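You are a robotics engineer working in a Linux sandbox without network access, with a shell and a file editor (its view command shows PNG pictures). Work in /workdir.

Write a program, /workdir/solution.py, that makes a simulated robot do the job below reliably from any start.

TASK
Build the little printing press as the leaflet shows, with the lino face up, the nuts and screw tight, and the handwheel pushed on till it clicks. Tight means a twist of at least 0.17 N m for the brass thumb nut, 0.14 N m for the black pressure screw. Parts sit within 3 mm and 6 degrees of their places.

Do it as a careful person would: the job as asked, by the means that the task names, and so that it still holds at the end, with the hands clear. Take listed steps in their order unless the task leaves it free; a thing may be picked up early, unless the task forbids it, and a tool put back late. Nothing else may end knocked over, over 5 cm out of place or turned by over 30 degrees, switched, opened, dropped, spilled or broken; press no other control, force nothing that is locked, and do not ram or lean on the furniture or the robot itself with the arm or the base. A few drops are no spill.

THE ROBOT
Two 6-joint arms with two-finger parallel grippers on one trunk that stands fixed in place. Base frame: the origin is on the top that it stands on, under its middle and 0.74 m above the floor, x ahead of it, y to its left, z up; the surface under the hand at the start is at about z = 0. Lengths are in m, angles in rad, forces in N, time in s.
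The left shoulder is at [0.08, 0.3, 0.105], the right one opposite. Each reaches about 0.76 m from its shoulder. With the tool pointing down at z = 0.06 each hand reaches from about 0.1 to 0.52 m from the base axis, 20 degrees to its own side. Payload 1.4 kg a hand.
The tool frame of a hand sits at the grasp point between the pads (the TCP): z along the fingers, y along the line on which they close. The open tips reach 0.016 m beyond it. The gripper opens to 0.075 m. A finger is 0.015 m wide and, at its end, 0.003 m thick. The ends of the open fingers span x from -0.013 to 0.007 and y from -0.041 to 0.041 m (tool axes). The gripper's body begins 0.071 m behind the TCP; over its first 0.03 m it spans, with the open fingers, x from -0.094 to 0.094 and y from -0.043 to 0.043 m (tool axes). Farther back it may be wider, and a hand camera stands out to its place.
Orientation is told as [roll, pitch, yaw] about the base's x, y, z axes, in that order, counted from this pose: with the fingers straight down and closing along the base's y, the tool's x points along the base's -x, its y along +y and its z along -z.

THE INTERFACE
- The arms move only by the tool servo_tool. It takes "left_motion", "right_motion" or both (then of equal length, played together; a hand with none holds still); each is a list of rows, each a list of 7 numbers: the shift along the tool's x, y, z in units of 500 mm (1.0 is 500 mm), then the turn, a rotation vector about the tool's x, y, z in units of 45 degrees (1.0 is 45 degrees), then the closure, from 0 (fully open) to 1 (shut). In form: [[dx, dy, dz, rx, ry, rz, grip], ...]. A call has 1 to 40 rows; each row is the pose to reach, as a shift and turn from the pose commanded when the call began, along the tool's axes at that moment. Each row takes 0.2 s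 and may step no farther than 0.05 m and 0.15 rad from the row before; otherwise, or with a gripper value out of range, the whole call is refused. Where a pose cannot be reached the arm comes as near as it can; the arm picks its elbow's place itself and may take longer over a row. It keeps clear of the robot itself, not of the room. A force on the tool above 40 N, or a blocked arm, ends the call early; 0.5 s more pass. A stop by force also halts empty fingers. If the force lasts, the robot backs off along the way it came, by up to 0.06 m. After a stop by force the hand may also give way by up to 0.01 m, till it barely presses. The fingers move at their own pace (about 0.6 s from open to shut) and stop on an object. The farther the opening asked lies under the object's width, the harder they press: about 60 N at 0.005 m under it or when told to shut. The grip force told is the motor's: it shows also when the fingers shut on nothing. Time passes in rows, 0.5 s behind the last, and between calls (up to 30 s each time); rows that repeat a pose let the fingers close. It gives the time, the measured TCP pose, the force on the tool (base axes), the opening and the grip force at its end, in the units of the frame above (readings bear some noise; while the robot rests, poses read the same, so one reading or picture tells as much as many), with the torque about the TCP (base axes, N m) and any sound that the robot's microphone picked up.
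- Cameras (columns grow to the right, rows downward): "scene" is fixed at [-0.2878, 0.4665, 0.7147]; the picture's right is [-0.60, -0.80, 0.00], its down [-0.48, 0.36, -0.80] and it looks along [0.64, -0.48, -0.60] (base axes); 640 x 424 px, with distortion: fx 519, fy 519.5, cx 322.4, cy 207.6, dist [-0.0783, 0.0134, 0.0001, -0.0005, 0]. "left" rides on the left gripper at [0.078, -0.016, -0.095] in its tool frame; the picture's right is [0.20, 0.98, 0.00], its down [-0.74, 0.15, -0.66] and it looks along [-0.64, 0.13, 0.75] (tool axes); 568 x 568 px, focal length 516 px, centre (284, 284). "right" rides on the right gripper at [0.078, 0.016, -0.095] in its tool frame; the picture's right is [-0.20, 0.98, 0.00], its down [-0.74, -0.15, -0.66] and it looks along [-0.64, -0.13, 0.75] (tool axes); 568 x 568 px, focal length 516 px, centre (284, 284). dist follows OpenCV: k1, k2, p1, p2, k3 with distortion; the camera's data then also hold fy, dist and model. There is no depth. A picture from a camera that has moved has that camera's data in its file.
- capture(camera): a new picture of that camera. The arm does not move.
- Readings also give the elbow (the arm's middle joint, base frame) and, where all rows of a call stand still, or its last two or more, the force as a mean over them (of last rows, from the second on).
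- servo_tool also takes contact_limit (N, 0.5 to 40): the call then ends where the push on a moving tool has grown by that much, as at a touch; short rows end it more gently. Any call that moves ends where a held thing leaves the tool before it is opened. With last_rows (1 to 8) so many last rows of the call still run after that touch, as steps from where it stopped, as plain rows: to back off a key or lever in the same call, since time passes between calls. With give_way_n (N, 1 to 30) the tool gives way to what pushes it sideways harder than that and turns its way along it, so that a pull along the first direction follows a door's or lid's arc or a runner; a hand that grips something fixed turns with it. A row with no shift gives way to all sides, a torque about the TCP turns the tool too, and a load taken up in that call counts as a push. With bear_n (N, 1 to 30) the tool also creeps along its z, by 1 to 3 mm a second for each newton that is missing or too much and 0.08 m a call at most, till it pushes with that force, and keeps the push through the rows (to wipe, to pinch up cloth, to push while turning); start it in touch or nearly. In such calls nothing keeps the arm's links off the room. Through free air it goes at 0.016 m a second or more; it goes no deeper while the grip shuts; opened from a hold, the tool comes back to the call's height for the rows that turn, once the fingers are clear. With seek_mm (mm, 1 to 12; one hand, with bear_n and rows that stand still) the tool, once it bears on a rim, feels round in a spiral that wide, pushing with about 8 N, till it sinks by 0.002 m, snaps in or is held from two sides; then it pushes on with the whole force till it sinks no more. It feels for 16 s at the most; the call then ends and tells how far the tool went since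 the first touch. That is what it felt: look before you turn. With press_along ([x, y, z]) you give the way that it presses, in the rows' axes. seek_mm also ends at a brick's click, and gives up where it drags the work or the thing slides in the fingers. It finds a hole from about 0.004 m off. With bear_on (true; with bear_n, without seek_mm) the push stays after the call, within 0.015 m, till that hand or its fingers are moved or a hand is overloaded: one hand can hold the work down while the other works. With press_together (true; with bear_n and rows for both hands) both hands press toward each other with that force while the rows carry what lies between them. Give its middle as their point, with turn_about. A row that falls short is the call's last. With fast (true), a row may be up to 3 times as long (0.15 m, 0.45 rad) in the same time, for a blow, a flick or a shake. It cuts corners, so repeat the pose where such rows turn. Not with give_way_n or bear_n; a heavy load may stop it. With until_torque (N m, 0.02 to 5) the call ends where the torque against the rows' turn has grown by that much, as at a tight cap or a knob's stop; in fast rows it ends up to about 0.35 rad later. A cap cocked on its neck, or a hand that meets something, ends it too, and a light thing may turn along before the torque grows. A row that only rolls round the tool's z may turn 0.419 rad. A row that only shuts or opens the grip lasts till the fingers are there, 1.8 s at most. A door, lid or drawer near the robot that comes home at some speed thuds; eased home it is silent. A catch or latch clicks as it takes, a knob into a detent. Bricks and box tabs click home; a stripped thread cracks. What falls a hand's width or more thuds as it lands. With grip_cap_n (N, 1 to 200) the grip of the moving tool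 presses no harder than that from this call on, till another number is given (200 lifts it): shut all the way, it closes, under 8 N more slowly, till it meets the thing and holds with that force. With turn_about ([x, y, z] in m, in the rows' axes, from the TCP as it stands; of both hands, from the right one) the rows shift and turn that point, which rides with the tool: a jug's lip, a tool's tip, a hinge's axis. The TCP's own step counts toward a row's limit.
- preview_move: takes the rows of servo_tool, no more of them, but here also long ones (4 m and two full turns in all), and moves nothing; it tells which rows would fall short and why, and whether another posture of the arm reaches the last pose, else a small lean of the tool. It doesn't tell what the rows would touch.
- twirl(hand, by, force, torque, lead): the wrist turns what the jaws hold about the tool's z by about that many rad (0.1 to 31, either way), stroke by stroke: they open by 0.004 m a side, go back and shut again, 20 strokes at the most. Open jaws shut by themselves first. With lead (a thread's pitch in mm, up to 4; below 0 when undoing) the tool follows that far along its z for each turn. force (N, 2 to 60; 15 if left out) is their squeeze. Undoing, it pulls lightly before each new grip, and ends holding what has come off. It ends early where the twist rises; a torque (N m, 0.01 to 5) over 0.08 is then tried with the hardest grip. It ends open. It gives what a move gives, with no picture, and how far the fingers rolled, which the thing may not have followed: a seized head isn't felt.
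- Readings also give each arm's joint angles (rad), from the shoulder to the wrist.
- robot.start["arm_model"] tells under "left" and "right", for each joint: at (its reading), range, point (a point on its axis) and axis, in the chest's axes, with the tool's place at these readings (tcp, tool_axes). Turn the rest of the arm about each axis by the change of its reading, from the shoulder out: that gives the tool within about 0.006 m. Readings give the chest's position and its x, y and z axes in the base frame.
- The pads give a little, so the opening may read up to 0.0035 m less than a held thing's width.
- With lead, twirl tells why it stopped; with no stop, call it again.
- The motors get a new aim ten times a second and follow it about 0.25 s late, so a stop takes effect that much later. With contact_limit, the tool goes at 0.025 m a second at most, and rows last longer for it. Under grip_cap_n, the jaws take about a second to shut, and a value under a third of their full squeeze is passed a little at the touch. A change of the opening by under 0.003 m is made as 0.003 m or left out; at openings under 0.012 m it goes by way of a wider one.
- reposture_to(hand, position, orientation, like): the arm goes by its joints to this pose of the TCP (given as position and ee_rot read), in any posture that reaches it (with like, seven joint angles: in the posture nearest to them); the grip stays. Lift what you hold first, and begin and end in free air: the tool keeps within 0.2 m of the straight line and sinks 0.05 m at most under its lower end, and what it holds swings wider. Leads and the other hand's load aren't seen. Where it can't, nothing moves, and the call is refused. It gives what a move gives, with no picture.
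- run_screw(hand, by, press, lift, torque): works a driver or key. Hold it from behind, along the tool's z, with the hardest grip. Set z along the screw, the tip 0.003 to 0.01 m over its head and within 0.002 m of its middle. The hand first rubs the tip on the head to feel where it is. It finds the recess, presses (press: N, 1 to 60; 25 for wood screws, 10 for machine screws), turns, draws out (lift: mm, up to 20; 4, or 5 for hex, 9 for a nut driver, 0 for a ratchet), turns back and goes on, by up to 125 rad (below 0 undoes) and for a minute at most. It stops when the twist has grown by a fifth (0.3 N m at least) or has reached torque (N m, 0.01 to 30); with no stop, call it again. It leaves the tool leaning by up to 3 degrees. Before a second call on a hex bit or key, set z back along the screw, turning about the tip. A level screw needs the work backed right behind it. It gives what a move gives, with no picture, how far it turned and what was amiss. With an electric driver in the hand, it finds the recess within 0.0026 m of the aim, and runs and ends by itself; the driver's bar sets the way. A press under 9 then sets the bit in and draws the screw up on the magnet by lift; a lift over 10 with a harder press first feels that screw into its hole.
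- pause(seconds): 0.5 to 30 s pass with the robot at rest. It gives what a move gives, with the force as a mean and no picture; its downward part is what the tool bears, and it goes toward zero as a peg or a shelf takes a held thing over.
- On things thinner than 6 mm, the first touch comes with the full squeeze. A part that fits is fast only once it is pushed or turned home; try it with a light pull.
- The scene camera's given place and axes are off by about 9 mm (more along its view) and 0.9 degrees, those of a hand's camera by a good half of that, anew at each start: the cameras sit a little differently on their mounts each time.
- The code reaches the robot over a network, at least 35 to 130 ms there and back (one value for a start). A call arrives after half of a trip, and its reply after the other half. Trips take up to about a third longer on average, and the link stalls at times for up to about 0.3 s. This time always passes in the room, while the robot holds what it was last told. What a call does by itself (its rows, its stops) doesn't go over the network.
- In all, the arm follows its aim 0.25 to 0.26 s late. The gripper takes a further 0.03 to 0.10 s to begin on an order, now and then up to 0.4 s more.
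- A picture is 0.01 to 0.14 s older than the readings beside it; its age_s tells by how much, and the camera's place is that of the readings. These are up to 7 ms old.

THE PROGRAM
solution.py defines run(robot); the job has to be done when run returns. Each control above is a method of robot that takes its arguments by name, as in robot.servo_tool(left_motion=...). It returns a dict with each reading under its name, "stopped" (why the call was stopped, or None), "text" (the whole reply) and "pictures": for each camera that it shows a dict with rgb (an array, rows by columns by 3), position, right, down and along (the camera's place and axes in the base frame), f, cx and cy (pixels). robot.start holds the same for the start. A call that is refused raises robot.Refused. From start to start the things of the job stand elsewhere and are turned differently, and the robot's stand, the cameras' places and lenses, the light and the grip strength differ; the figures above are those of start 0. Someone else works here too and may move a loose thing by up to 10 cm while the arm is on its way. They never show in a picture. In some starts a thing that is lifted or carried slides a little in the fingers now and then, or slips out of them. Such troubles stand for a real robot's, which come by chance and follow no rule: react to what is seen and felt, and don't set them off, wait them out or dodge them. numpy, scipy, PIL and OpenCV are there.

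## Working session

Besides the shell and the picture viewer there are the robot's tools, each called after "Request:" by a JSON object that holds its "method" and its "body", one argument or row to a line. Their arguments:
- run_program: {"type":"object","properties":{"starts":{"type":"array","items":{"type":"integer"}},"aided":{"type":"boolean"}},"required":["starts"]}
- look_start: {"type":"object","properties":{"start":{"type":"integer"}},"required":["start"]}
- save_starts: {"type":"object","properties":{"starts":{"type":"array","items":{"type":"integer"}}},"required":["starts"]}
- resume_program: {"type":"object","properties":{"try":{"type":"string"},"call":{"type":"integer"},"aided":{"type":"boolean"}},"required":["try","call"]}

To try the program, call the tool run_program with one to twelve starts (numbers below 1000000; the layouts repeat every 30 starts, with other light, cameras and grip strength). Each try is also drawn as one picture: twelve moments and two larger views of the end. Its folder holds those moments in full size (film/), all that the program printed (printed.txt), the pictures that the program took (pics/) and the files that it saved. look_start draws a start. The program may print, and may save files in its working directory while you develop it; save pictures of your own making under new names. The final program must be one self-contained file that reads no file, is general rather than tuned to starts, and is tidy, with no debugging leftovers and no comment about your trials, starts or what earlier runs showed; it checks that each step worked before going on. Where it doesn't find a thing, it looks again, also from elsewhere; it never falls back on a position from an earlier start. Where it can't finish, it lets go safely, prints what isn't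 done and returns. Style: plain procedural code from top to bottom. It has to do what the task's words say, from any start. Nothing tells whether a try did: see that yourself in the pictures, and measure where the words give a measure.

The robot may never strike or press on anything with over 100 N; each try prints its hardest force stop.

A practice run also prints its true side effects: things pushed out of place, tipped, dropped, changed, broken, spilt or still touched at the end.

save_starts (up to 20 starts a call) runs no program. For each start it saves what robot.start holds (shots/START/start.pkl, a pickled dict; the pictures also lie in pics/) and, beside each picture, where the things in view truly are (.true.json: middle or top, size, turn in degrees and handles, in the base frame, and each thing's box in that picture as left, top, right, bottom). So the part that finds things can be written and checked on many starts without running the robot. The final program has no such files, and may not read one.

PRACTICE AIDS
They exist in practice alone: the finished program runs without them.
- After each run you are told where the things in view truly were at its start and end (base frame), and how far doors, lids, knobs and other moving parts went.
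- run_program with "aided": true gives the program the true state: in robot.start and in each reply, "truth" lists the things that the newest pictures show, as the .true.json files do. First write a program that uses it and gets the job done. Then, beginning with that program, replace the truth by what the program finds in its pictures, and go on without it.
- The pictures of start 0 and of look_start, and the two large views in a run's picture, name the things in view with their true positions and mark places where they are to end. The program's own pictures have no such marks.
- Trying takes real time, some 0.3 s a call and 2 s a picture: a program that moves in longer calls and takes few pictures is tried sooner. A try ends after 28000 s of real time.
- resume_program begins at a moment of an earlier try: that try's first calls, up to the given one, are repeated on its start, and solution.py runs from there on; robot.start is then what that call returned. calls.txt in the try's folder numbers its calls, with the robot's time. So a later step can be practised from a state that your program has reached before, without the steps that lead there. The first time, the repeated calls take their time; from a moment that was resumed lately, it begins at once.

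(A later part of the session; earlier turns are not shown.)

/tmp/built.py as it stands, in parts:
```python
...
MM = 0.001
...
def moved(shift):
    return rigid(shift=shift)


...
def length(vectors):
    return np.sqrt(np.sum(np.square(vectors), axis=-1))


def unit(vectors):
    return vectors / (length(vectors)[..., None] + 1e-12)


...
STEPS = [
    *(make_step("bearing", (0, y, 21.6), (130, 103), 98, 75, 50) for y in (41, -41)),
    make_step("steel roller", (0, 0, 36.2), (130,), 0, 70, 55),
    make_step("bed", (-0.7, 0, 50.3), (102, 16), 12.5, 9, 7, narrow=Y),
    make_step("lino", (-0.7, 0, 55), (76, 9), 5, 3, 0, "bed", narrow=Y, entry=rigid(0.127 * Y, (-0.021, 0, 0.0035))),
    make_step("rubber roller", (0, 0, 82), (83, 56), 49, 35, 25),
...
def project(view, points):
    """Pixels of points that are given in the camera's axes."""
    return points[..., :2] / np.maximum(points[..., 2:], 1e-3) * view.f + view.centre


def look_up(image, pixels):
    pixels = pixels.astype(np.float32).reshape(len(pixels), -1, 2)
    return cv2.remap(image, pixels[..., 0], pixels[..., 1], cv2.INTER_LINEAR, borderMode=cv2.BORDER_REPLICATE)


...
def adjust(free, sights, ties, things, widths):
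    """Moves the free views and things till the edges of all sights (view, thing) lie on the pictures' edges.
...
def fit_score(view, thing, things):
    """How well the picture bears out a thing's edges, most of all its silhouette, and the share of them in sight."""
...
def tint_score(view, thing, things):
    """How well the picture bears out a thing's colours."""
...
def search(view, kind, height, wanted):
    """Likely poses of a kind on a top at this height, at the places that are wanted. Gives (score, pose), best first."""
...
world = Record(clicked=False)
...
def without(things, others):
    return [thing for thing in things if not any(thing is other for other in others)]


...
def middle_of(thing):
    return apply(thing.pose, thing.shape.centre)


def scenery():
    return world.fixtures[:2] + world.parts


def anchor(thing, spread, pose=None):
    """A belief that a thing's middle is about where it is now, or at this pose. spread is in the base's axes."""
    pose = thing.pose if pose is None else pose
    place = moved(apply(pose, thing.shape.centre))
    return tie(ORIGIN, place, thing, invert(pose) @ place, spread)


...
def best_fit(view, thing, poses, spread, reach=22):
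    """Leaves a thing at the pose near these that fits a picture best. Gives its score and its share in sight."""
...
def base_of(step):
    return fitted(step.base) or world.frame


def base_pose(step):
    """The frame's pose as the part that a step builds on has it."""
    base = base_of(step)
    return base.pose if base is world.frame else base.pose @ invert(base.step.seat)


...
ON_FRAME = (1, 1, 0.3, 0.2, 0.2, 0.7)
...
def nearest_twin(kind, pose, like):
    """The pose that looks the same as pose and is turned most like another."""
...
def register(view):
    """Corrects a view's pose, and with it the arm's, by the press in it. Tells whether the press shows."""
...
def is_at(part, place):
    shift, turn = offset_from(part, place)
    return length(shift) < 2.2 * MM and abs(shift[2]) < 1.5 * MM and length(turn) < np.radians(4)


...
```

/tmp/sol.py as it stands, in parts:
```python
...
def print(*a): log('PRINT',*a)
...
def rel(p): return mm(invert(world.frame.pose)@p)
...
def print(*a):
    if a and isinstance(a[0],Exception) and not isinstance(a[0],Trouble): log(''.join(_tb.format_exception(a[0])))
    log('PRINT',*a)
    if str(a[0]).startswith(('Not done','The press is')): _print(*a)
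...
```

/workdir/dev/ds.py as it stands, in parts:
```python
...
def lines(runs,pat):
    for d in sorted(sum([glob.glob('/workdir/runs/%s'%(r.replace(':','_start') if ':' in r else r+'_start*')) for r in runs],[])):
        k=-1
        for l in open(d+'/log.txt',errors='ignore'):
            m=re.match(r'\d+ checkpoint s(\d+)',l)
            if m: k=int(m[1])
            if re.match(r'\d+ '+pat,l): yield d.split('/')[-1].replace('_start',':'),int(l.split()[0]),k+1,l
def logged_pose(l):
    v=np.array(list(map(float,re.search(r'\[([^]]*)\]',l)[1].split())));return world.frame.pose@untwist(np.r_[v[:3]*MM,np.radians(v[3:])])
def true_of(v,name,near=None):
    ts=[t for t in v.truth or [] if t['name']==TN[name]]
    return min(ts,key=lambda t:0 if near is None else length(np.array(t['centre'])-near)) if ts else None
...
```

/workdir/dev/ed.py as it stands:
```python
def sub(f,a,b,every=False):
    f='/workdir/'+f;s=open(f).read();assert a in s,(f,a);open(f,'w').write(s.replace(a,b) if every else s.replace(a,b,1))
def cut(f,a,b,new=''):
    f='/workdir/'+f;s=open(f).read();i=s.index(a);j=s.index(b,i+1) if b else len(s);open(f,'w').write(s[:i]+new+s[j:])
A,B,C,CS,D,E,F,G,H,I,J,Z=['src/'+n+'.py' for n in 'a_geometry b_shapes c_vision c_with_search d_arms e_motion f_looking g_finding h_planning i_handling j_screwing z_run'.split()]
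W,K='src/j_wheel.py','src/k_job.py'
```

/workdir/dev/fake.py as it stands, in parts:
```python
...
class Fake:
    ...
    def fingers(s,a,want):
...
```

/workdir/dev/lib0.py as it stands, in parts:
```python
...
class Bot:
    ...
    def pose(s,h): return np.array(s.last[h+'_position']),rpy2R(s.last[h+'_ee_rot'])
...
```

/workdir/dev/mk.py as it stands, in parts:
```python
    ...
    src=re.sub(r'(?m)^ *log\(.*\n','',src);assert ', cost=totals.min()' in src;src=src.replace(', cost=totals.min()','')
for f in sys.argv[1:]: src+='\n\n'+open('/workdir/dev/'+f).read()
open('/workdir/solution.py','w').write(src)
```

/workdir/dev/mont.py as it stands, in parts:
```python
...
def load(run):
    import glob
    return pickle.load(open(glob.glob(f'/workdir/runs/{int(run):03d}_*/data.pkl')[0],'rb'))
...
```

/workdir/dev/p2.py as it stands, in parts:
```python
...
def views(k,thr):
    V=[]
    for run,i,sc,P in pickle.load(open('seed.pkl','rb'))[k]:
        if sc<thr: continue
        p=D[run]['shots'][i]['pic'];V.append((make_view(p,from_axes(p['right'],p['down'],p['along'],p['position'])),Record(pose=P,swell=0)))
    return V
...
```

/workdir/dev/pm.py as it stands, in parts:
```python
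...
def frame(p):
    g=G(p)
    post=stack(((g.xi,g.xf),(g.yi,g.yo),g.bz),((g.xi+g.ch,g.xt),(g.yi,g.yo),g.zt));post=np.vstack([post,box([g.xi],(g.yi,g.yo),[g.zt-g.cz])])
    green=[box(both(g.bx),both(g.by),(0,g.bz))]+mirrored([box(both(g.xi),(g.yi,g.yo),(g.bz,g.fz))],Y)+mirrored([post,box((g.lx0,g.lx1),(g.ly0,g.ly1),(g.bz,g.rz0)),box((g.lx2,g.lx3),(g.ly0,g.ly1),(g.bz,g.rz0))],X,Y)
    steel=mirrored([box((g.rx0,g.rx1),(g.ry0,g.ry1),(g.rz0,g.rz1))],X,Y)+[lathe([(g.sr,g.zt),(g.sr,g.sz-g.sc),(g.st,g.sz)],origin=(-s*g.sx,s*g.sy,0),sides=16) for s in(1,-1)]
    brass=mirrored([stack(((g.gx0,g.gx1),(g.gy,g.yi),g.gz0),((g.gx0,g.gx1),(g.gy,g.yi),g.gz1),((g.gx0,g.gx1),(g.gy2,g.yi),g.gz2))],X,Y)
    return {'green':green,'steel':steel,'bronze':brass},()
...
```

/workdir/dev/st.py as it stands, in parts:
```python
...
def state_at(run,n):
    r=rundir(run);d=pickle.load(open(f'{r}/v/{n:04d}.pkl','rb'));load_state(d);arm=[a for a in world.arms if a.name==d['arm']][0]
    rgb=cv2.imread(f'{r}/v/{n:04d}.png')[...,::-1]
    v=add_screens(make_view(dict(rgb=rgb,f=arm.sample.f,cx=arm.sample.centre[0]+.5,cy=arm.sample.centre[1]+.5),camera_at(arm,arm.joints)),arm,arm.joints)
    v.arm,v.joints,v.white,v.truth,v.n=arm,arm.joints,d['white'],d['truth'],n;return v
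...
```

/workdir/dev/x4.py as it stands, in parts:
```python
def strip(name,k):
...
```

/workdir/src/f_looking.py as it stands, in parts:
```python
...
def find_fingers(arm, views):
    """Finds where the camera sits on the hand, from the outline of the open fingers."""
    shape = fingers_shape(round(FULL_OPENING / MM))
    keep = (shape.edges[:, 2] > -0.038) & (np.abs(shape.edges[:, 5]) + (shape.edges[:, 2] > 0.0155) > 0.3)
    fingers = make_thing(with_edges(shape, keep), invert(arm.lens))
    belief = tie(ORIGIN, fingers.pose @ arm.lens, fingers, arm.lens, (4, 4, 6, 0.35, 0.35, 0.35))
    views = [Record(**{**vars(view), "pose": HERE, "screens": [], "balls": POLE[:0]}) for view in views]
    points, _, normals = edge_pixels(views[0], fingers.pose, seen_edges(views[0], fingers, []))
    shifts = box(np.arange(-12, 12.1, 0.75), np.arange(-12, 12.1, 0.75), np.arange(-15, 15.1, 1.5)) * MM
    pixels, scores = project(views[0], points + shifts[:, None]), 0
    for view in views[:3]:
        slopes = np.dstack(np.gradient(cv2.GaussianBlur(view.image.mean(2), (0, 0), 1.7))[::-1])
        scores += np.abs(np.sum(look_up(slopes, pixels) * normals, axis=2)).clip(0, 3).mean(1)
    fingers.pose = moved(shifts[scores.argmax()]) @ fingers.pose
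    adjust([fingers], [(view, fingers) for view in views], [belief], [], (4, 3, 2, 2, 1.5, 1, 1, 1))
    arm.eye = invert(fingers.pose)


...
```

```bash
cd /workdir; export OMP_NUM_THREADS=1 OPENBLAS_NUM_THREADS=1
cat > /tmp/e1.py <<'EOF'
import sys; sys.path.insert(0,'/workdir/dev')
from ed import *
sub(F,'''    pixels, scores = project(views[0], points + shifts[:, None]), 0
    for view in views[:3]:
        slopes = np.dstack(np.gradient(cv2.GaussianBlur(view.image.mean(2), (0, 0), 1.7))[::-1])
        scores += np.abs(np.sum(look_up(slopes, pixels) * normals, axis=2)).clip(0, 3).mean(1)
    fingers.pose''','''    scores = 0
    for view in views[:3]:
        slopes = np.dstack(np.gradient(cv2.GaussianBlur(view.image.mean(2), (0, 0), 1.7))[::-1])
        found = (look_up(slopes, project(view, points + batch[:, None])) for batch in np.array_split(shifts, 60))
        scores += np.concatenate([np.abs(np.sum(slope * normals, axis=2)).clip(0, 3).mean(1) for slope in found])
    fingers.pose''')
EOF
python /tmp/e1.py
cat > dev/cp1.py <<'EOF'
# free versus anchored fits on saved seat views
from ds import *
def prep(run,n,k,name):
    v=state_at(run,n)
    for p in world.parts:
        if p.state=='fitted': p.step=min((s for s in STEPS if s.name==p.kind.name),key=lambda s:length((world.frame.pose@s.seat-p.pose)[:3,3]))
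    ps=[p for p in world.parts if p.kind.name==name and p.state=='set'] or [p for p in world.parts if p.kind.name==name and p.state=='fitted']
    part=ps[0];step=STEPS[k] if part.state=='set' else part.step
    return v,part,step
def truth_off(v,part):
    f,t=true_of(v,'frame'),true_of(v,part.kind.name,middle_of(part))
    if not f or not t: return None
    return (world.frame.pose[:3,:3].T@(np.array(t['centre'])-f['centre']))*1000
if __name__=='__main__':
  for run,n,k,l in lines(sys.argv[1].split(','),'seat (%s)'%sys.argv[2]):
    name=re.search(r'seat (.*) (True|False)',l)[1]
    v,part,step=prep(run,n,k,name);nom=nearest_twin(part.kind,base_pose(step)@step.seat,part.pose)
    guess=part.pose;st=part.state;part.state='set';ok=register(v)
    s,sh=best_fit(v,part,[guess],(2,2,4,2,2,2));f=rel(part.pose);t=tint_score(v,part,scenery())
    print(run,n,name,'way',unit(v.pose[:3,3]-middle_of(part)).round(1),'true',None if truth_off(v,part) is None else truth_off(v,part).round(1),'free %.2f/%.2f/%.2f'%(s,sh,t),f[:3],'logged',l.split(name)[1].strip()[:42],flush=True)
EOF
cd dev; time python cp1.py 032 bed 2>&1 | cut -c1-190
```

```text
032:100 223 bed way [0.4 0.8 0.4] true [  0.1  -0.  -18. ] free 0.77/0.66/0.81 [ 0.4  0.2 50.4] logged True 0.71/0.66/0.81 [ 0.3  0.  50.2 -0.5  
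032:100 280 bed way [-0.4  0.9  0.3] true [  1.1  -0.  -18. ] free 0.84/0.52/0.89 [ 0.7  0.5 50.4] logged True 0.77/0.52/0.90 [ 0.6  0.2 50.2 -0.5 -
032:101 221 bed way [0.3 0.9 0.3] true [  2.  -0. -18.] free 0.87/0.68/0.84 [ 1.7  0.3 50.5] logged True 0.84/0.68/0.83 [ 1.4 -0.  50.3 -0.8  
032:101 288 bed way [-0.8  0.1  0.6] true [  2.  -0. -18.] free 0.88/0.46/0.97 [-0.3  1.  52.1] logged True 0.90/0.46/0.96 [ 0.1  0.8 51.6 -0.1  
032:101 1067 bed way [-0.8  0.1  0.5] true [  3.   -0.1 -18. ] free 0.97/0.51/0.86 [ 0.4  0.3 52.2] logged True 0.86/0.53/0.85 [ 0.1  0.2 51.2 -0.5  
032:102 234 bed way [-0.4 -0.9  0.2] true [ -2.  -0. -18.] free 0.89/0.66/0.83 [-1.4 -0.5 50.4] logged True 0.87/0.66/0.83 [-1.2  0.  50.3  0.4 -
032:102 310 bed way [-0.5  0.1  0.9] true [ -1.  -0. -18.] free 0.94/0.77/1.00 [-2.   0.1 52.2] logged True 0.91/0.77/1.00 [-1.7  0.  51.4 -0.3  
032:102 1069 bed way [0.1 0.2 1. ] true [ -2.  -0. -18.] free 0.98/0.38/1.00 [-1.7 -0.6 50.1] logged True 0.90/0.38/1.00 [-1.3 -0.4 49.2 -0.  -
032:103 226 bed way [0.2 0.9 0.3] true [  1.   0. -18.] free 0.92/0.61/0.92 [ 0.6 -0.6 50.1] logged True 0.87/0.61/0.92 [ 0.4  0.  50.2 -0.3 -
032:103 309 bed way [-0.8  0.1  0.6] true [  1.   0. -18.] free 0.98/0.77/1.00 [-1.6  0.9 52.1] logged True 0.99/0.76/1.00 [-0.6  0.6 51.5 -0.2  
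032:103 1048 bed way [-0.9  0.1  0.5] true [  1.   1. -18.] free 0.98/0.53/0.86 [-0.8  1.1 52.6] logged True 0.98/0.51/0.86 [-0.5  0.6 51.6 -0.4 -
032:104 228 bed way [-0.3 -0.8  0.4] true [  5.   -0.1 -18. ] free 0.85/0.44/0.94 [ 4.3 -3.4 52.6] logged True 0.69/0.49/0.88 [ 0.   0.1 50.7  0.1 -
032:104 280 bed way [-0.5  0.2  0.8] true [  5.   -0.1 -18. ] free 0.70/0.49/0.92 [ 9.3  0.6 52. ] logged True 0.66/0.55/0.97 [-0.4  0.2 50.9 -0.3  
032:104 1085 bed way [0.3 0.9 0.4] true [  6.   -0.2 -18. ] free 0.81/0.52/0.73 [ 5.1  0.2 50.3] logged False 0.44/0.53/0.77 [ 3.9  0.1 50.4 -0.4 
032:104 1104 bed way [-0.4  0.9  0.1] true [  5.   -0.1 -18. ] free 0.83/0.52/0.50 [ 4.6  0.  50.1] logged False 0.63/0.55/0.50 [ 2.9  0.1 50.6  0.6 
032:104 1119 bed way [-0.9 -0.2  0.3] true [  5.   -0.1 -18. ] free 0.87/0.58/0.81 [ 1.4 -0.1 51.6] logged True 0.79/0.61/0.81 [-0.1 -0.1 50.6 -0.   
032:110 256 bed way [ 0.1 -0.6  0.8] true [  0.   0. -18.] free 0.93/0.75/0.92 [-0.1  0.1 49.8] logged True 0.93/0.75/0.91 [-0.2 -0.1 50.2  0.8 -
032:110 319 bed way [0.4 0.9 0.2] true [  1.  -0. -18.] free 0.85/0.41/0.81 [ 0.8 -0.6 50.3] logged True 0.75/0.41/0.81 [ 0.3 -0.1 50.3  0.  -
032:110 1336 bed way [-1.  -0.2  0.2] true [  1.1   1.  -18. ] free 0.90/0.69/0.93 [-2.6 -0.1 50.6] logged True 0.91/0.68/0.92 [-0.9  0.  50.4  0.4 -
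032:114 221 bed way [ 0.1 -1.   0.3] true [  1.1   0.  -18. ] free 0.85/0.47/0.92 [ 1.1 -1.  50.7] logged True 0.76/0.46/0.92 [-0.2 -0.  50.4  0.7 -
032:114 279 bed way [-0.6  0.2  0.8] true [  1.1   0.  -18. ] free 0.99/0.63/1.00 [ 0.5  0.2 51.7] logged True 0.99/0.63/1.00 [ 0.6  0.1 51.5 -0.4  
032:114 1032 bed way [-0.   0.1  1. ] true [  1.1  -1.  -18. ] free 0.89/0.41/0.96 [ 1.4 -0.1 50.8] logged True 0.89/0.40/0.95 [-0.3 -0.  49.8 -0.2 -
032:116 204 bed way [0.3 0.9 0.3] true [  0.1   0.  -18. ] free 0.82/0.60/0.80 [ 0.3 -0.1 50.3] logged True 0.75/0.59/0.82 [ 0.3  0.3 50.3 -0.4  
032:116 322 bed way [-0.2 -1.   0.1] true [  1.1   0.  -18. ] free 0.87/0.44/0.77 [ 0.2  3.5 50.8] logged True 0.87/0.47/0.75 [ 0.4  0.7 50.8  0.7  
032:116 1068 bed way [-0.9 -0.1  0.4] true [  1.1   1.  -18. ] free 0.91/0.58/0.84 [-1.7 -0.2 51.7] logged True 0.90/0.58/0.84 [-0.9 -0.1 51.2  0.1 -
032:117 224 bed way [0.3 0.9 0.3] true [ -1.   0. -18.] free 0.81/0.56/0.87 [-0.3  0.4 50.5] logged True 0.80/0.53/0.87 [-0.4  0.3 50.5 -0.1 -
032:117 290 bed way [-0.5  0.2  0.9] true [  0.  -0. -18.] free 0.77/0.65/0.98 [ 0.8 -0.6 49.1] logged True 0.84/0.63/0.98 [ 0.3  0.  50.5 -0.2  
032:117 1057 bed way [-0.9  0.1  0.3] true [  0.  -0. -18.] free 0.82/0.61/0.89 [-1.3  0.8 51.3] logged True 0.84/0.62/0.89 [-0.9  0.6 51.  -0.1 -
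032:118 243 bed way [-0.4 -0.9  0.1] true [  1.  -0. -18.] free 0.84/0.65/0.71 [ 0.5 -0.2 50.5] logged True 0.83/0.65/0.64 [ 0.3 -0.3 50.5  0.3 -
032:118 315 bed way [-0.3  0.2  0.9] true [  1.  -0. -18.] free 0.89/0.60/1.00 [ 1.  -0.3 49.8] logged True 0.87/0.61/0.99 [ 0.8  0.  50.4 -0.4  
032:118 1153 bed way [-0.8 -0.3  0.4] true [  1.  -0. -18.] free 0.91/0.49/0.73 [-0.9 -0.3 51.7] logged True 0.91/0.49/0.71 [-0.8 -0.1 51.3  0.5 -
032:119 219 bed way [ 0.1 -0.9  0.4] true [  0.1   0.  -18. ] free 0.88/0.57/0.93 [-0.1  1.4 50.3] logged True 0.89/0.58/0.90 [-0.3  0.5 50.5 -0.1 -
032:119 269 bed way [-0.4  0.1  0.9] true [  0.1   0.  -18. ] free 0.92/0.80/0.88 [-0.  -0.1 51.7] logged True 0.94/0.76/0.88 [ 0.1 -0.  50.9 -0.2  
032:119 1215 bed way [0.1 0.2 1. ] true [  0.1  -1.  -18. ] free 0.85/0.38/0.99 [ 0.  -0.5 50.3] logged True 0.84/0.38/0.99 [-0.  -0.3 50.  -0.6 -
real	0m28.575s
user	0m23.555s
sys	0m1.772s
```

```bash
cd /workdir; python - <<'EOF'
import json,glob
d=json.load(open(sorted(glob.glob('shots/*/pics/*scene*.true.json'))[0]))
for t in (d if isinstance(d,list) else d.get('things',d))[:40]:
    if any(k in t['name'] for k in ('bed','lino','frame')): print(t)
EOF
ls runs/032_start100 | head -20; ls /workdir /workdir/dev | head -120 | tr '\n' ' '
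```

```text
{'name': 'press bed', 'centre': [0.39, 0.17, 0.021], 'size': [0.058, 0.15, 0.01], 'yaw': -90.0, 'tilt': 0, 'foot_top_z': [0.016, 0.026], 'box': [237, 250, 268, 296]}
{'name': 'lino block', 'centre': [0.178, 0.169, 0.01], 'size': [0.044, 0.054, 0.013], 'yaw': 61.0, 'tilt': 5, 'foot_top_z': [0.0, 0.019], 'box': [285, 326, 316, 360]}
{'name': 'press frame', 'centre': [0.38, -0.13, 0.079], 'size': [0.112, 0.17, 0.146], 'yaw': -90.0, 'tilt': 0, 'foot_top_z': [0.006, 0.152], 'box': [314, 147, 403, 246]}
calls.pkl
calls.txt
ck_cal.pkl
ck_s0.pkl
ck_s1.pkl
ck_s2.pkl
ck_s3.pkl
ck_s4.pkl
ck_s5.pkl
ck_s6.pkl
ck_survey.pkl
film
film.png
log.txt
o
pics
printed.txt
solution.py
v
/workdir: NOTES.md dev pics runs shots solution.py src start0 tools_ls.py  /workdir/dev: b1.py b2.py ba.pkl ba.py ba2.pkl ba3.pkl c1.py c2.py c3.py c4.py c5.py cl.py cp1.py d5.py ds.py dv.py e2.py ea.py eb.py ed.py ev.py f1.py f2.py f3.py f4.py f5.py f6.py fake.py fh.py fp.pkl fp2.pkl g1.py g2.py g3.py gp.pkl gp2.pkl h1.py h2.py hist.py k2.py kin.py l1.py l2.py l3.py lay.py lg lib0.py m1.py m2.py m3.py mb.py mem.py mk.py models0.py mont.py mv.py nfit.py nolead.py o3.py ov.py ov2.py p1.py p10.py p11.py p12.py p2.py p3.py p4.py p5.py p9.py pm.py poses9.pkl q1.py q2.py q3.py q4.py q5.py q6.py q7.py r.py rec.py refus.py rv.py s5.py seed.pkl sfit.py sm spy.py st.py stop10.py stop3.py sv.py t1.pkl t1.py t2.py t3.py t3_0.pkl t3_1.pkl t4.py t5.py tr.py v9.pkl views9.pkl vis0.py w.py w2.py w3.py w4.py 
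```

```bash
cd /workdir; python - <<'EOF'
import pickle,glob,numpy as np
for d in sorted(glob.glob('runs/03[12]_start*')):
    try: C=pickle.load(open(d+'/calls.pkl','rb'))
    except Exception: continue
    last={}
    for name,kw,res in C:
        for t in res.get('truth') or []: last[t['name']]=t
    f=last['press frame'];print(d[5:],[ (np.array(last[k]['centre'])*1000-np.array(f['centre'])*1000).round(1).tolist() for k in ('press bed','lino block')],f.get('turn'),f['centre'])
EOF
```

```text
031_start60 [[2.0, 0.0, -18.0], [1.0, 0.0, -11.0]] None [0.38, -0.13, 0.079]
031_start61 [[-1.0, 0.0, -18.0], [-1.0, 0.0, -11.0]] None [0.33, -0.03, 0.079]
031_start62 [[0.0, 0.0, -18.0], [0.0, 0.0, -11.0]] None [0.38, -0.03, 0.079]
031_start63 [[-1.0, 0.0, -18.0], [0.0, 1.0, -11.0]] None [0.381, -0.069, 0.079]
031_start67 [[-1.0, 0.0, -18.0], [-1.0, 0.0, -11.0]] None [0.33, -0.03, 0.079]
031_start68 [[0.0, 0.0, -18.0], [0.0, 0.0, -11.0]] None [0.381, -0.073, 0.079]
031_start69 [[-1.0, 0.0, -18.0], [-1.0, 0.0, -11.0]] None [0.33, 0.02, 0.079]
031_start78 [[0.0, 0.0, -18.0], [-1.0, 0.0, -11.0]] None [0.38, 0.019, 0.079]
031_start83 [[1.0, 0.0, -18.0], [1.0, 0.0, -11.0]] None [0.38, 0.07, 0.079]
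031_start85 [[0.0, 0.0, -18.0], [0.0, 0.0, -11.0]] None [0.38, 0.07, 0.079]
032_start100 [[1.0, 0.0, -18.0], [0.0, -6.0, -8.0]] None [0.33, -0.13, 0.079]
032_start101 [[3.0, 0.0, -18.0], [3.0, 0.0, -11.0]] None [0.38, -0.128, 0.079]
032_start102 [[-2.0, 0.0, -18.0], [-2.0, 0.0, -11.0]] None [0.381, -0.03, 0.079]
032_start103 [[1.0, 1.0, -18.0], [2.0, 1.0, -11.0]] None [0.38, -0.13, 0.079]
032_start104 [[5.0, 0.0, -18.0], [5.0, 0.0, -11.0]] None [0.33, -0.08, 0.079]
032_start110 [[1.0, 1.0, -18.0], [1.0, 1.0, -11.0]] None [0.38, -0.131, 0.079]
032_start114 [[1.0, -1.0, -18.0], [1.0, -1.0, -11.0]] None [0.381, -0.03, 0.079]
032_start116 [[1.0, 1.0, -18.0], [1.0, 1.0, -11.0]] None [0.38, -0.131, 0.079]
032_start117 [[0.0, 0.0, -18.0], [0.0, 0.0, -11.0]] None [0.381, -0.13, 0.079]
032_start118 [[1.0, 0.0, -18.0], [1.0, 1.0, -11.0]] None [0.33, -0.081, 0.079]
032_start119 [[0.0, -1.0, -18.0], [0.0, -1.0, -11.0]] None [0.381, -0.03, 0.079]
```

```bash
cd /workdir; grep -n "slopes" src/f_looking.py; ls start0 start0/pics; tail -25 runs/032_start101/printed.txt | cut -c1-220
```

```text
140:        slopes = np.dstack(np.gradient(cv2.GaussianBlur(view.image.mean(2), (0, 0), 1.7))[::-1])
141:        found = (look_up(slopes, project(view, points + batch[:, None])) for batch in np.array_split(shifts, 60))
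start0:
pics

start0/pics:
000_left.json
000_left.png
000_right.json
000_right.png
000_scene.json
000_scene.png
The press is built.
real 4941 s cpu 235 s calls 1068
```

View /workdir/start0/pics/000_scene.png

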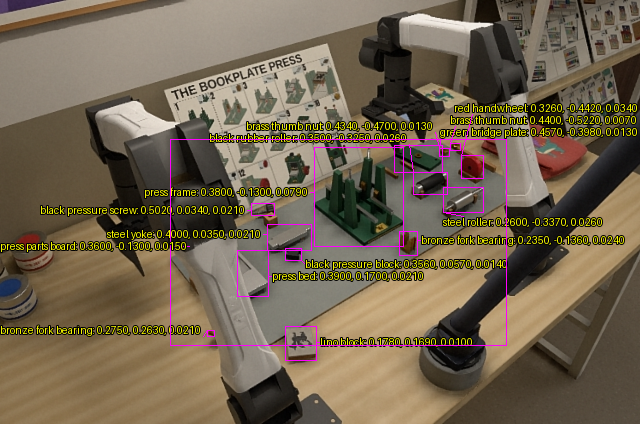

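```bash
cd /workdir; grep -rn '"bed", (' /tmp/src_0*/b_shapes.py runs/0{15,18,20,22,24,26,28,30}_start*/solution.py 2>/dev/null | awk -F: '{print substr($1,1,12), $3}' | sort -u | cut -c1-150
```

```text
/tmp/src_030     make_step("bed", (-0.7, 0, 50.3), (102, 16), 12.5, 9, 7, narrow=Y),
/tmp/src_031     make_step("bed", (-0.7, 0, 50.3), (102, 16), 12.5, 9, 7, narrow=Y),
/tmp/src_032     make_step("bed", (-0.7, 0, 50.3), (102, 16), 12.5, 9, 7, narrow=Y),
runs/020_sta          make_step("steel roller", (0, 0, 35.8), (130,), 45), make_step("bed", (0, 0, 49.7), (102, 16), 8),
runs/022_sta     make_step("bed", (-0.7, 0, 50.3), (102, 16), 7, 9),
runs/024_sta     make_step("bed", (-0.7, 0, 50.3), (102, 16), 7, 9),
runs/026_sta     make_step("bed", (-0.7, 0, 50.3), (102, 16), 7, 9),
runs/028_sta     make_step("bed", (-0.7, 0, 50.3), (102, 16), 7, 9),
runs/030_sta     make_step("bed", (-0.7, 0, 50.3), (102, 16), 12.5, 9, 7, narrow=Y),
```

View /workdir/runs/032_start101/film.png

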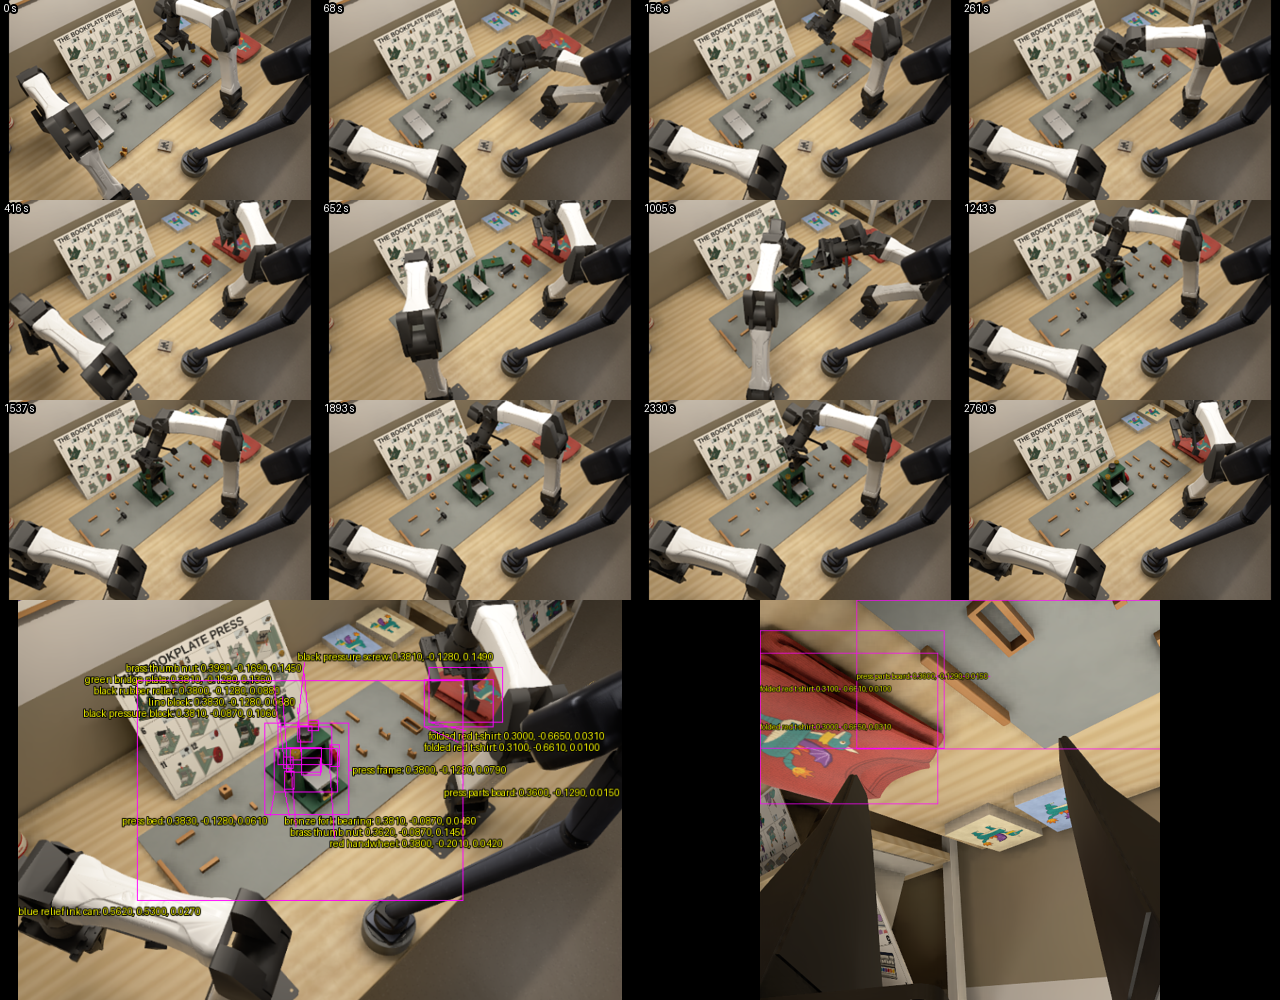

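```bash
cd /workdir/dev; export OMP_NUM_THREADS=1 OPENBLAS_NUM_THREADS=1
cat > cp2.py <<'EOF'
from cp1 import *
E=[]
for run,n,k,l in lines(['031','032'],'seat bed'):
    v,part,step=prep(run,n,k,'bed');nom=nearest_twin(part.kind,base_pose(step)@step.seat,part.pose)
    for p in world.parts:
        if p.kind.name in('bed','lino') and p.state=='fitted': p.state='set'
    ok=register(v);tr=truth_off(v,part)[0];out=[]
    for dx in (0,6,-6):
        start=moved(dx*MM*X)@nom;fits=[]
        for d in np.arange(-12,13,4):
            part.pose=moved(d*MM*X)@start
            adjust([part],[(v,part)],[anchor(part,(10,0.4,0.3,0.3,0.3,0.4),start)],scenery(),(5,4,3,2,1.5,1,1))
            fits.append((fit_score(v,part,scenery())[0],rel(part.pose)[0]))
        out.append(max(fits))
    w=unit(v.pose[:3,3]-middle_of(part));E.append([abs(w[0]),abs(w[1])]+[o[1]-tr for o in out]+[out[0][0]])
    if max(abs(o[1]-tr) for o in out)>1.1 or out[0][0]<0.72: print(run,n,w.round(1),'true %.1f'%tr,' '.join('%.2f:%.1f'%o for o in out),flush=True)
E=np.array(E)
for nm,s in (('side',E[:,1]>0.7),('end',E[:,0]>0.7),('top',(E[:,0]<=.7)&(E[:,1]<=.7))): print(nm,s.sum(),E[s,2:].mean(0).round(2),E[s,2:].std(0).round(2))
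EOF
time python cp2.py 2>&1 | cut -c1-190
```

```text
031:60 1217 [-0.8  0.3  0.6] true 2.0 0.82:1.0 0.82:0.9 0.83:0.9
031:62 295 [-0.9  0.2  0.5] true 0.1 0.79:-2.0 0.79:9.1 0.79:-2.0
031:62 1059 [-0.8  0.   0.6] true 0.1 0.64:7.2 0.64:6.3 0.63:6.3
031:63 1135 [-0.9  0.2  0.5] true -0.9 0.88:9.5 0.89:9.5 0.85:-2.2
031:67 306 [-0.8  0.2  0.5] true -0.9 0.89:-2.3 0.89:-2.3 0.89:-2.3
031:67 1083 [-0.9 -0.2  0.4] true -0.9 0.84:12.3 0.84:12.3 0.83:-2.3
031:68 375 [-0.5 -0.1  0.9] true 0.1 0.78:-1.2 0.72:1.0 0.73:1.0
031:68 1224 [-0.8  0.1  0.6] true 0.1 0.71:0.3 0.71:0.3 0.71:0.3
031:69 251 [-0.3 -0.9  0.3] true -0.9 0.69:-1.8 0.70:-1.6 0.69:-1.8
031:69 318 [-0.6 -0.1  0.8] true -0.9 0.71:1.9 0.70:1.9 0.70:1.9
031:78 1033 [-0.9 -0.2  0.3] true 0.0 0.84:-2.4 0.84:-2.4 0.82:-2.4
032:101 1067 [-0.8  0.1  0.5] true 3.0 0.85:11.9 0.86:11.9 0.82:1.2
032:103 309 [-0.8  0.1  0.6] true 1.0 0.99:-0.6 0.99:-0.6 0.99:-0.6
032:103 1048 [-0.9  0.1  0.5] true 1.0 0.83:10.7 0.84:11.9 0.79:-0.3
032:104 1119 [-0.9 -0.2  0.3] true 5.0 0.82:2.2 0.82:2.2 0.82:2.2
032:110 1336 [-1.  -0.2  0.2] true 1.1 0.91:-1.2 0.91:-1.2 0.91:-1.3
032:116 1068 [-0.9 -0.1  0.4] true 1.1 0.84:15.1 0.84:15.1 0.83:-0.7
032:117 1057 [-0.9  0.1  0.3] true 0.0 0.87:-1.2 0.86:-1.2 0.86:-1.2
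032:118 1153 [-0.8 -0.3  0.4] true 1.0 0.91:-0.5 0.91:-0.5 0.90:-0.5
side 26 [-0.24 -0.21 -0.24  0.83] [0.42 0.41 0.42 0.05]
end 19 [ 2.4   2.99 -1.02  0.85] [5.75 5.89 1.87 0.08]
top 18 [0.12 0.25 0.25 0.85] [0.8  0.73 0.73 0.06]
real	1m13.702s
user	1m0.544s
sys	0m2.650s
```

```bash
cd /workdir/dev; export OMP_NUM_THREADS=1 OPENBLAS_NUM_THREADS=1
cat > cp3.py <<'EOF'
from cp1 import *
R=[]
for run,n,k,l in lines([sys.argv[1]],'seat (?!bed)'):
    name=re.search(r'seat (.*) (True|False)',l)[1]
    try: v,part,step=prep(run,n,k,name)
    except Exception as e: continue
    nom0=nearest_twin(part.kind,base_pose(step)@step.seat,part.pose);lp=logged_pose(l)
    ent=nearest_twin(part.kind,base_pose(step)@step.entry,part.pose)
    if length((lp-ent)[:3,3])<length((lp-nom0)[:3,3]): nom0=ent
    ok=register(v);tr=truth_off(v,part);bases=without([base_of(step)],[world.frame]);b0=[b.pose for b in bases];row=[]
    for d in (0*Z,-4*MM*Z):
        nom=moved(d)@nom0
        for b,p in zip(bases,b0): b.pose=p
        free,share=best_fit(v,part,[nom],(2,2,4,2,2,2));fp=part.pose;t0=tint_score(v,part,scenery())
        adjust([part]+bases,[(v,t) for t in [part]+bases],[anchor(part,[0.5]*6,nearest_twin(part.kind,nom,part.pose))]+[anchor(b,ON_FRAME) for b in bases],scenery(),(5,4,3,2,1.5,1,1))
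        s=fit_score(v,part,scenery())[0];t=tint_score(v,part,scenery());part.pose=nearest_twin(part.kind,part.pose,nom);at=is_at(part,nom)
        row.append((free,share,s,t,at))
    R.append((run,n,name,'True' in l,unit(v.pose[:3,3]-middle_of(part)),row))
pickle.dump(R,open('/tmp/cp3_%s.pkl'%sys.argv[1],'wb'))
EOF
(python cp3.py 031 & python cp3.py 032; wait) 2>&1 | tail -3
python - <<'EOF'
import pickle,numpy as np,collections
R=sum([pickle.load(open('/tmp/cp3_%s.pkl'%r,'rb')) for r in('031','032')],[])
for name in dict.fromkeys(r[2] for r in R):
    A=np.array([r[5] for r in R if r[2]==name and r[3]],float);a,b=A[:,0],A[:,1]
    acc=(b[:,0]>.7)&(b[:,1]>.25)&(b[:,2]+.4*b[:,3]>.7)&(b[:,4]>0)
    print('%-13s n %d | in place: anch'%(name,len(a)),np.percentile(a[:,2],[0,5,20,50]).round(2),'drop',np.percentile(a[:,0]-a[:,2],[50,80,95,100]).round(2),'| 4mm high accepted %d: anch'%acc.sum(),np.percentile(b[acc,2],[20,50,80]).round(2) if acc.any() else '','drop',np.percentile((b[:,0]-b[:,2])[acc],[20,50,80]).round(2) if acc.any() else '')
EOF
```

```text
bearing       n 42 | in place: anch [0.69 0.72 0.77 0.89] drop [0.01 0.05 0.11 0.16] | 4mm high accepted 11: anch [0.6  0.66 0.75] drop [0.07 0.18 0.25]
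steel roller  n 21 | in place: anch [0.6  0.66 0.69 0.72] drop [0.07 0.12 0.13 0.13] | 4mm high accepted 3: anch [0.48 0.56 0.58] drop [0.18 0.24 0.36]
lino          n 40 | in place: anch [0.34 0.48 0.68 0.8 ] drop [0.05 0.16 0.37 0.62] | 4mm high accepted 25: anch [0.44 0.55 0.62] drop [0.26 0.35 0.43]
rubber roller n 21 | in place: anch [0.51 0.66 0.74 0.86] drop [0.02 0.09 0.19 0.26] | 4mm high accepted 7: anch [0.49 0.53 0.66] drop [0.19 0.31 0.33]
block         n 41 | in place: anch [0.71 0.72 0.76 0.81] drop [0.01 0.03 0.06 0.19] | 4mm high accepted 13: anch [0.42 0.46 0.63] drop [0.2  0.31 0.39]
yoke          n 20 | in place: anch [0.7  0.82 0.84 0.88] drop [0.01 0.04 0.07 0.19] | 4mm high accepted 0: anch  drop 
bridge        n 20 | in place: anch [0.89 0.9  0.92 0.96] drop [0.   0.01 0.04 0.05] | 4mm high accepted 0: anch  drop 
nut           n 80 | in place: anch [0.52 0.78 0.84 0.9 ] drop [0.01 0.03 0.09 0.45] | 4mm high accepted 12: anch [0.39 0.43 0.48] drop [0.39 0.43 0.5 ]
screw         n 41 | in place: anch [0.6  0.87 0.91 0.94] drop [0.01 0.03 0.09 0.24] | 4mm high accepted 5: anch [0.53 0.63 0.64] drop [0.28 0.29 0.34]
```

```bash
cd /workdir; for d in runs/02[6-9]_* runs/03[0-2]_*; do grep -a "seat bed\|poke" $d/log.txt 2>/dev/null | grep -a -A3 "seat bed False" | sed "s|^|${d#runs/} |" | cut -c1-125; done | head -50; cd dev; W=150 ./lg 032:100 224 285 | cut -c1-150 | head -70
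```

```text
027_start15 362 seat bed False 0.90/0.48/0.79 [ 1.5 -0.6 50.5  0.2  0.   0. ] 
027_start15 362 poke right 2.4055864484545 [ 82.2 -11.7  66.8] [-0.1  0.7 -0.7]
027_start15 374 seat bed True 0.89/0.53/0.75 [ 1.2 -0.1 50.8  0.1  0.1  0. ] 
032_start104 1085 seat bed False 0.44/0.53/0.77 [ 3.9  0.1 50.4 -0.4  0.5  0.1] 
032_start104 1085 poke left 4.882025420163311 [87.4  9.9 66.9] [-0.3 -0.6 -0.8]
032_start104 1104 seat bed False 0.63/0.55/0.50 [ 2.9  0.1 50.6  0.6  0.3  0.5] 
032_start104 1104 poke left 3.836842138787481 [85.7 10.6 67.4] [-0.2 -0.7 -0.7]
032_start104 1119 seat bed True 0.79/0.61/0.81 [-0.1 -0.1 50.6 -0.   0.2  0.3] 
226 examine lino 1.47 0.98/1.00/0.97 [-166.9 153.9 -0.3 0.5 1.6 122.1]
226 plan lino left cost 2.9 w 44 [29.1 0 17.7 166.3 -0 -68.9] 0
229 refit True 0.96/1.00/0.96 [-167.3 155.5 1.7 0.1 -0.2 122.7]
230 glide [-0.2 -0.1 0]
231 refit True 0.81/1.00/0.96 [-166.8 154.9 1.4 0.1 0.2 122.5]
232 press [0.1 0.8 -0.9] F [0.3 2.6 -0.9]
233 fingers 0 -> 43.1
235 held 0.93 [26.8 -0.2 16 166.1 2 -68.6]
237 glide [-1 0.2 -1.8]
239 measure False 0.96/0.89:0.84 [-25.3 -0.6 127.5 24.3 -0.8 178.3] grasp [25.9 0.3 15.6]
240 glide [-0.5 -1 -1.6]
242 measure False 0.96/0.68:0.83 [-19.8 -0.3 133.9 11.7 0.3 178.6] grasp [26.9 0.2 15.6]
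243 glide [-0.1 0.6 1]
245 measure False 0.94/0.67:0.84 [-23 0.9 136.5 11.5 0.2 178.9] grasp [25.8 0.2 15.6]
246 glide [0.1 0.6 2.1]
248 measure False 0.95/0.67:0.82 [-20.9 0.7 137.4 11.8 0.7 179] grasp [25.9 0.3 15.6]
249 glide [0.8 -0.1 -2.1]
253 measure True 0.58/0.88:0.68 0.86/0.38:0.91 [-12.7 2.2 67.3 -6.8 2.4 -178.8] grasp [32.3 1 15.7]
254 glide [-0.5 1 -3.5]
256 measure True 0.83/0.89:0.59 0.68/0.40:0.91 [-22.2 0.8 65.3 16.4 1.7 178.5] grasp [33 1.1 16.1]
257 glide [-0.6 -1 4.5]
258 press [-3.2 0.4 -2.3] F [-0.9 3.3 0.2]
258 tap 1.8 0 [0 -0 -0] [-3.5 0.2 0.6]
259 press [1 -0.9 1.7] F [0.1 3.1 -1.1]
259 sunk [1.1 -0.9 1]
263 seat lino True 0.68/0.82/0.82 [-20.4 -0.9 59.4 0.3 7.3 -0.8] [0.3 0.1 0.7]
263 poke right 20.40188642954346 [-62 -3.8 77.5] [0.8 0.2 -0.6]
265 fingers 0 -> 0.0
269 glide [0 1.2 1.1]
271 glide [-0.2 -0.7 -0.5]
273 press [0.7 0.2 0.7] F [0.2 0.9 -1.1]
276 seat lino True 0.36/0.43/0.98 [-0.1 -0.2 55.7 0.4 0.2 -0.7] [-0.7 0.1 0.7]
276 checkpoint s4 sim 709 real 1231
280 seat bed True 0.77/0.52/0.90 [0.6 0.2 50.2 -0.5 -0.1 -0.5] 
283 examine rubber roller 1.40 0.89/0.89/0.99 [-30.6 -199.5 17.2 1.1 -5.5 1.2]
283 plan rubber roller right cost 1.8 w 28 [-0 -3.6 7.9 114.9 114.9 -22.9] 0
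```

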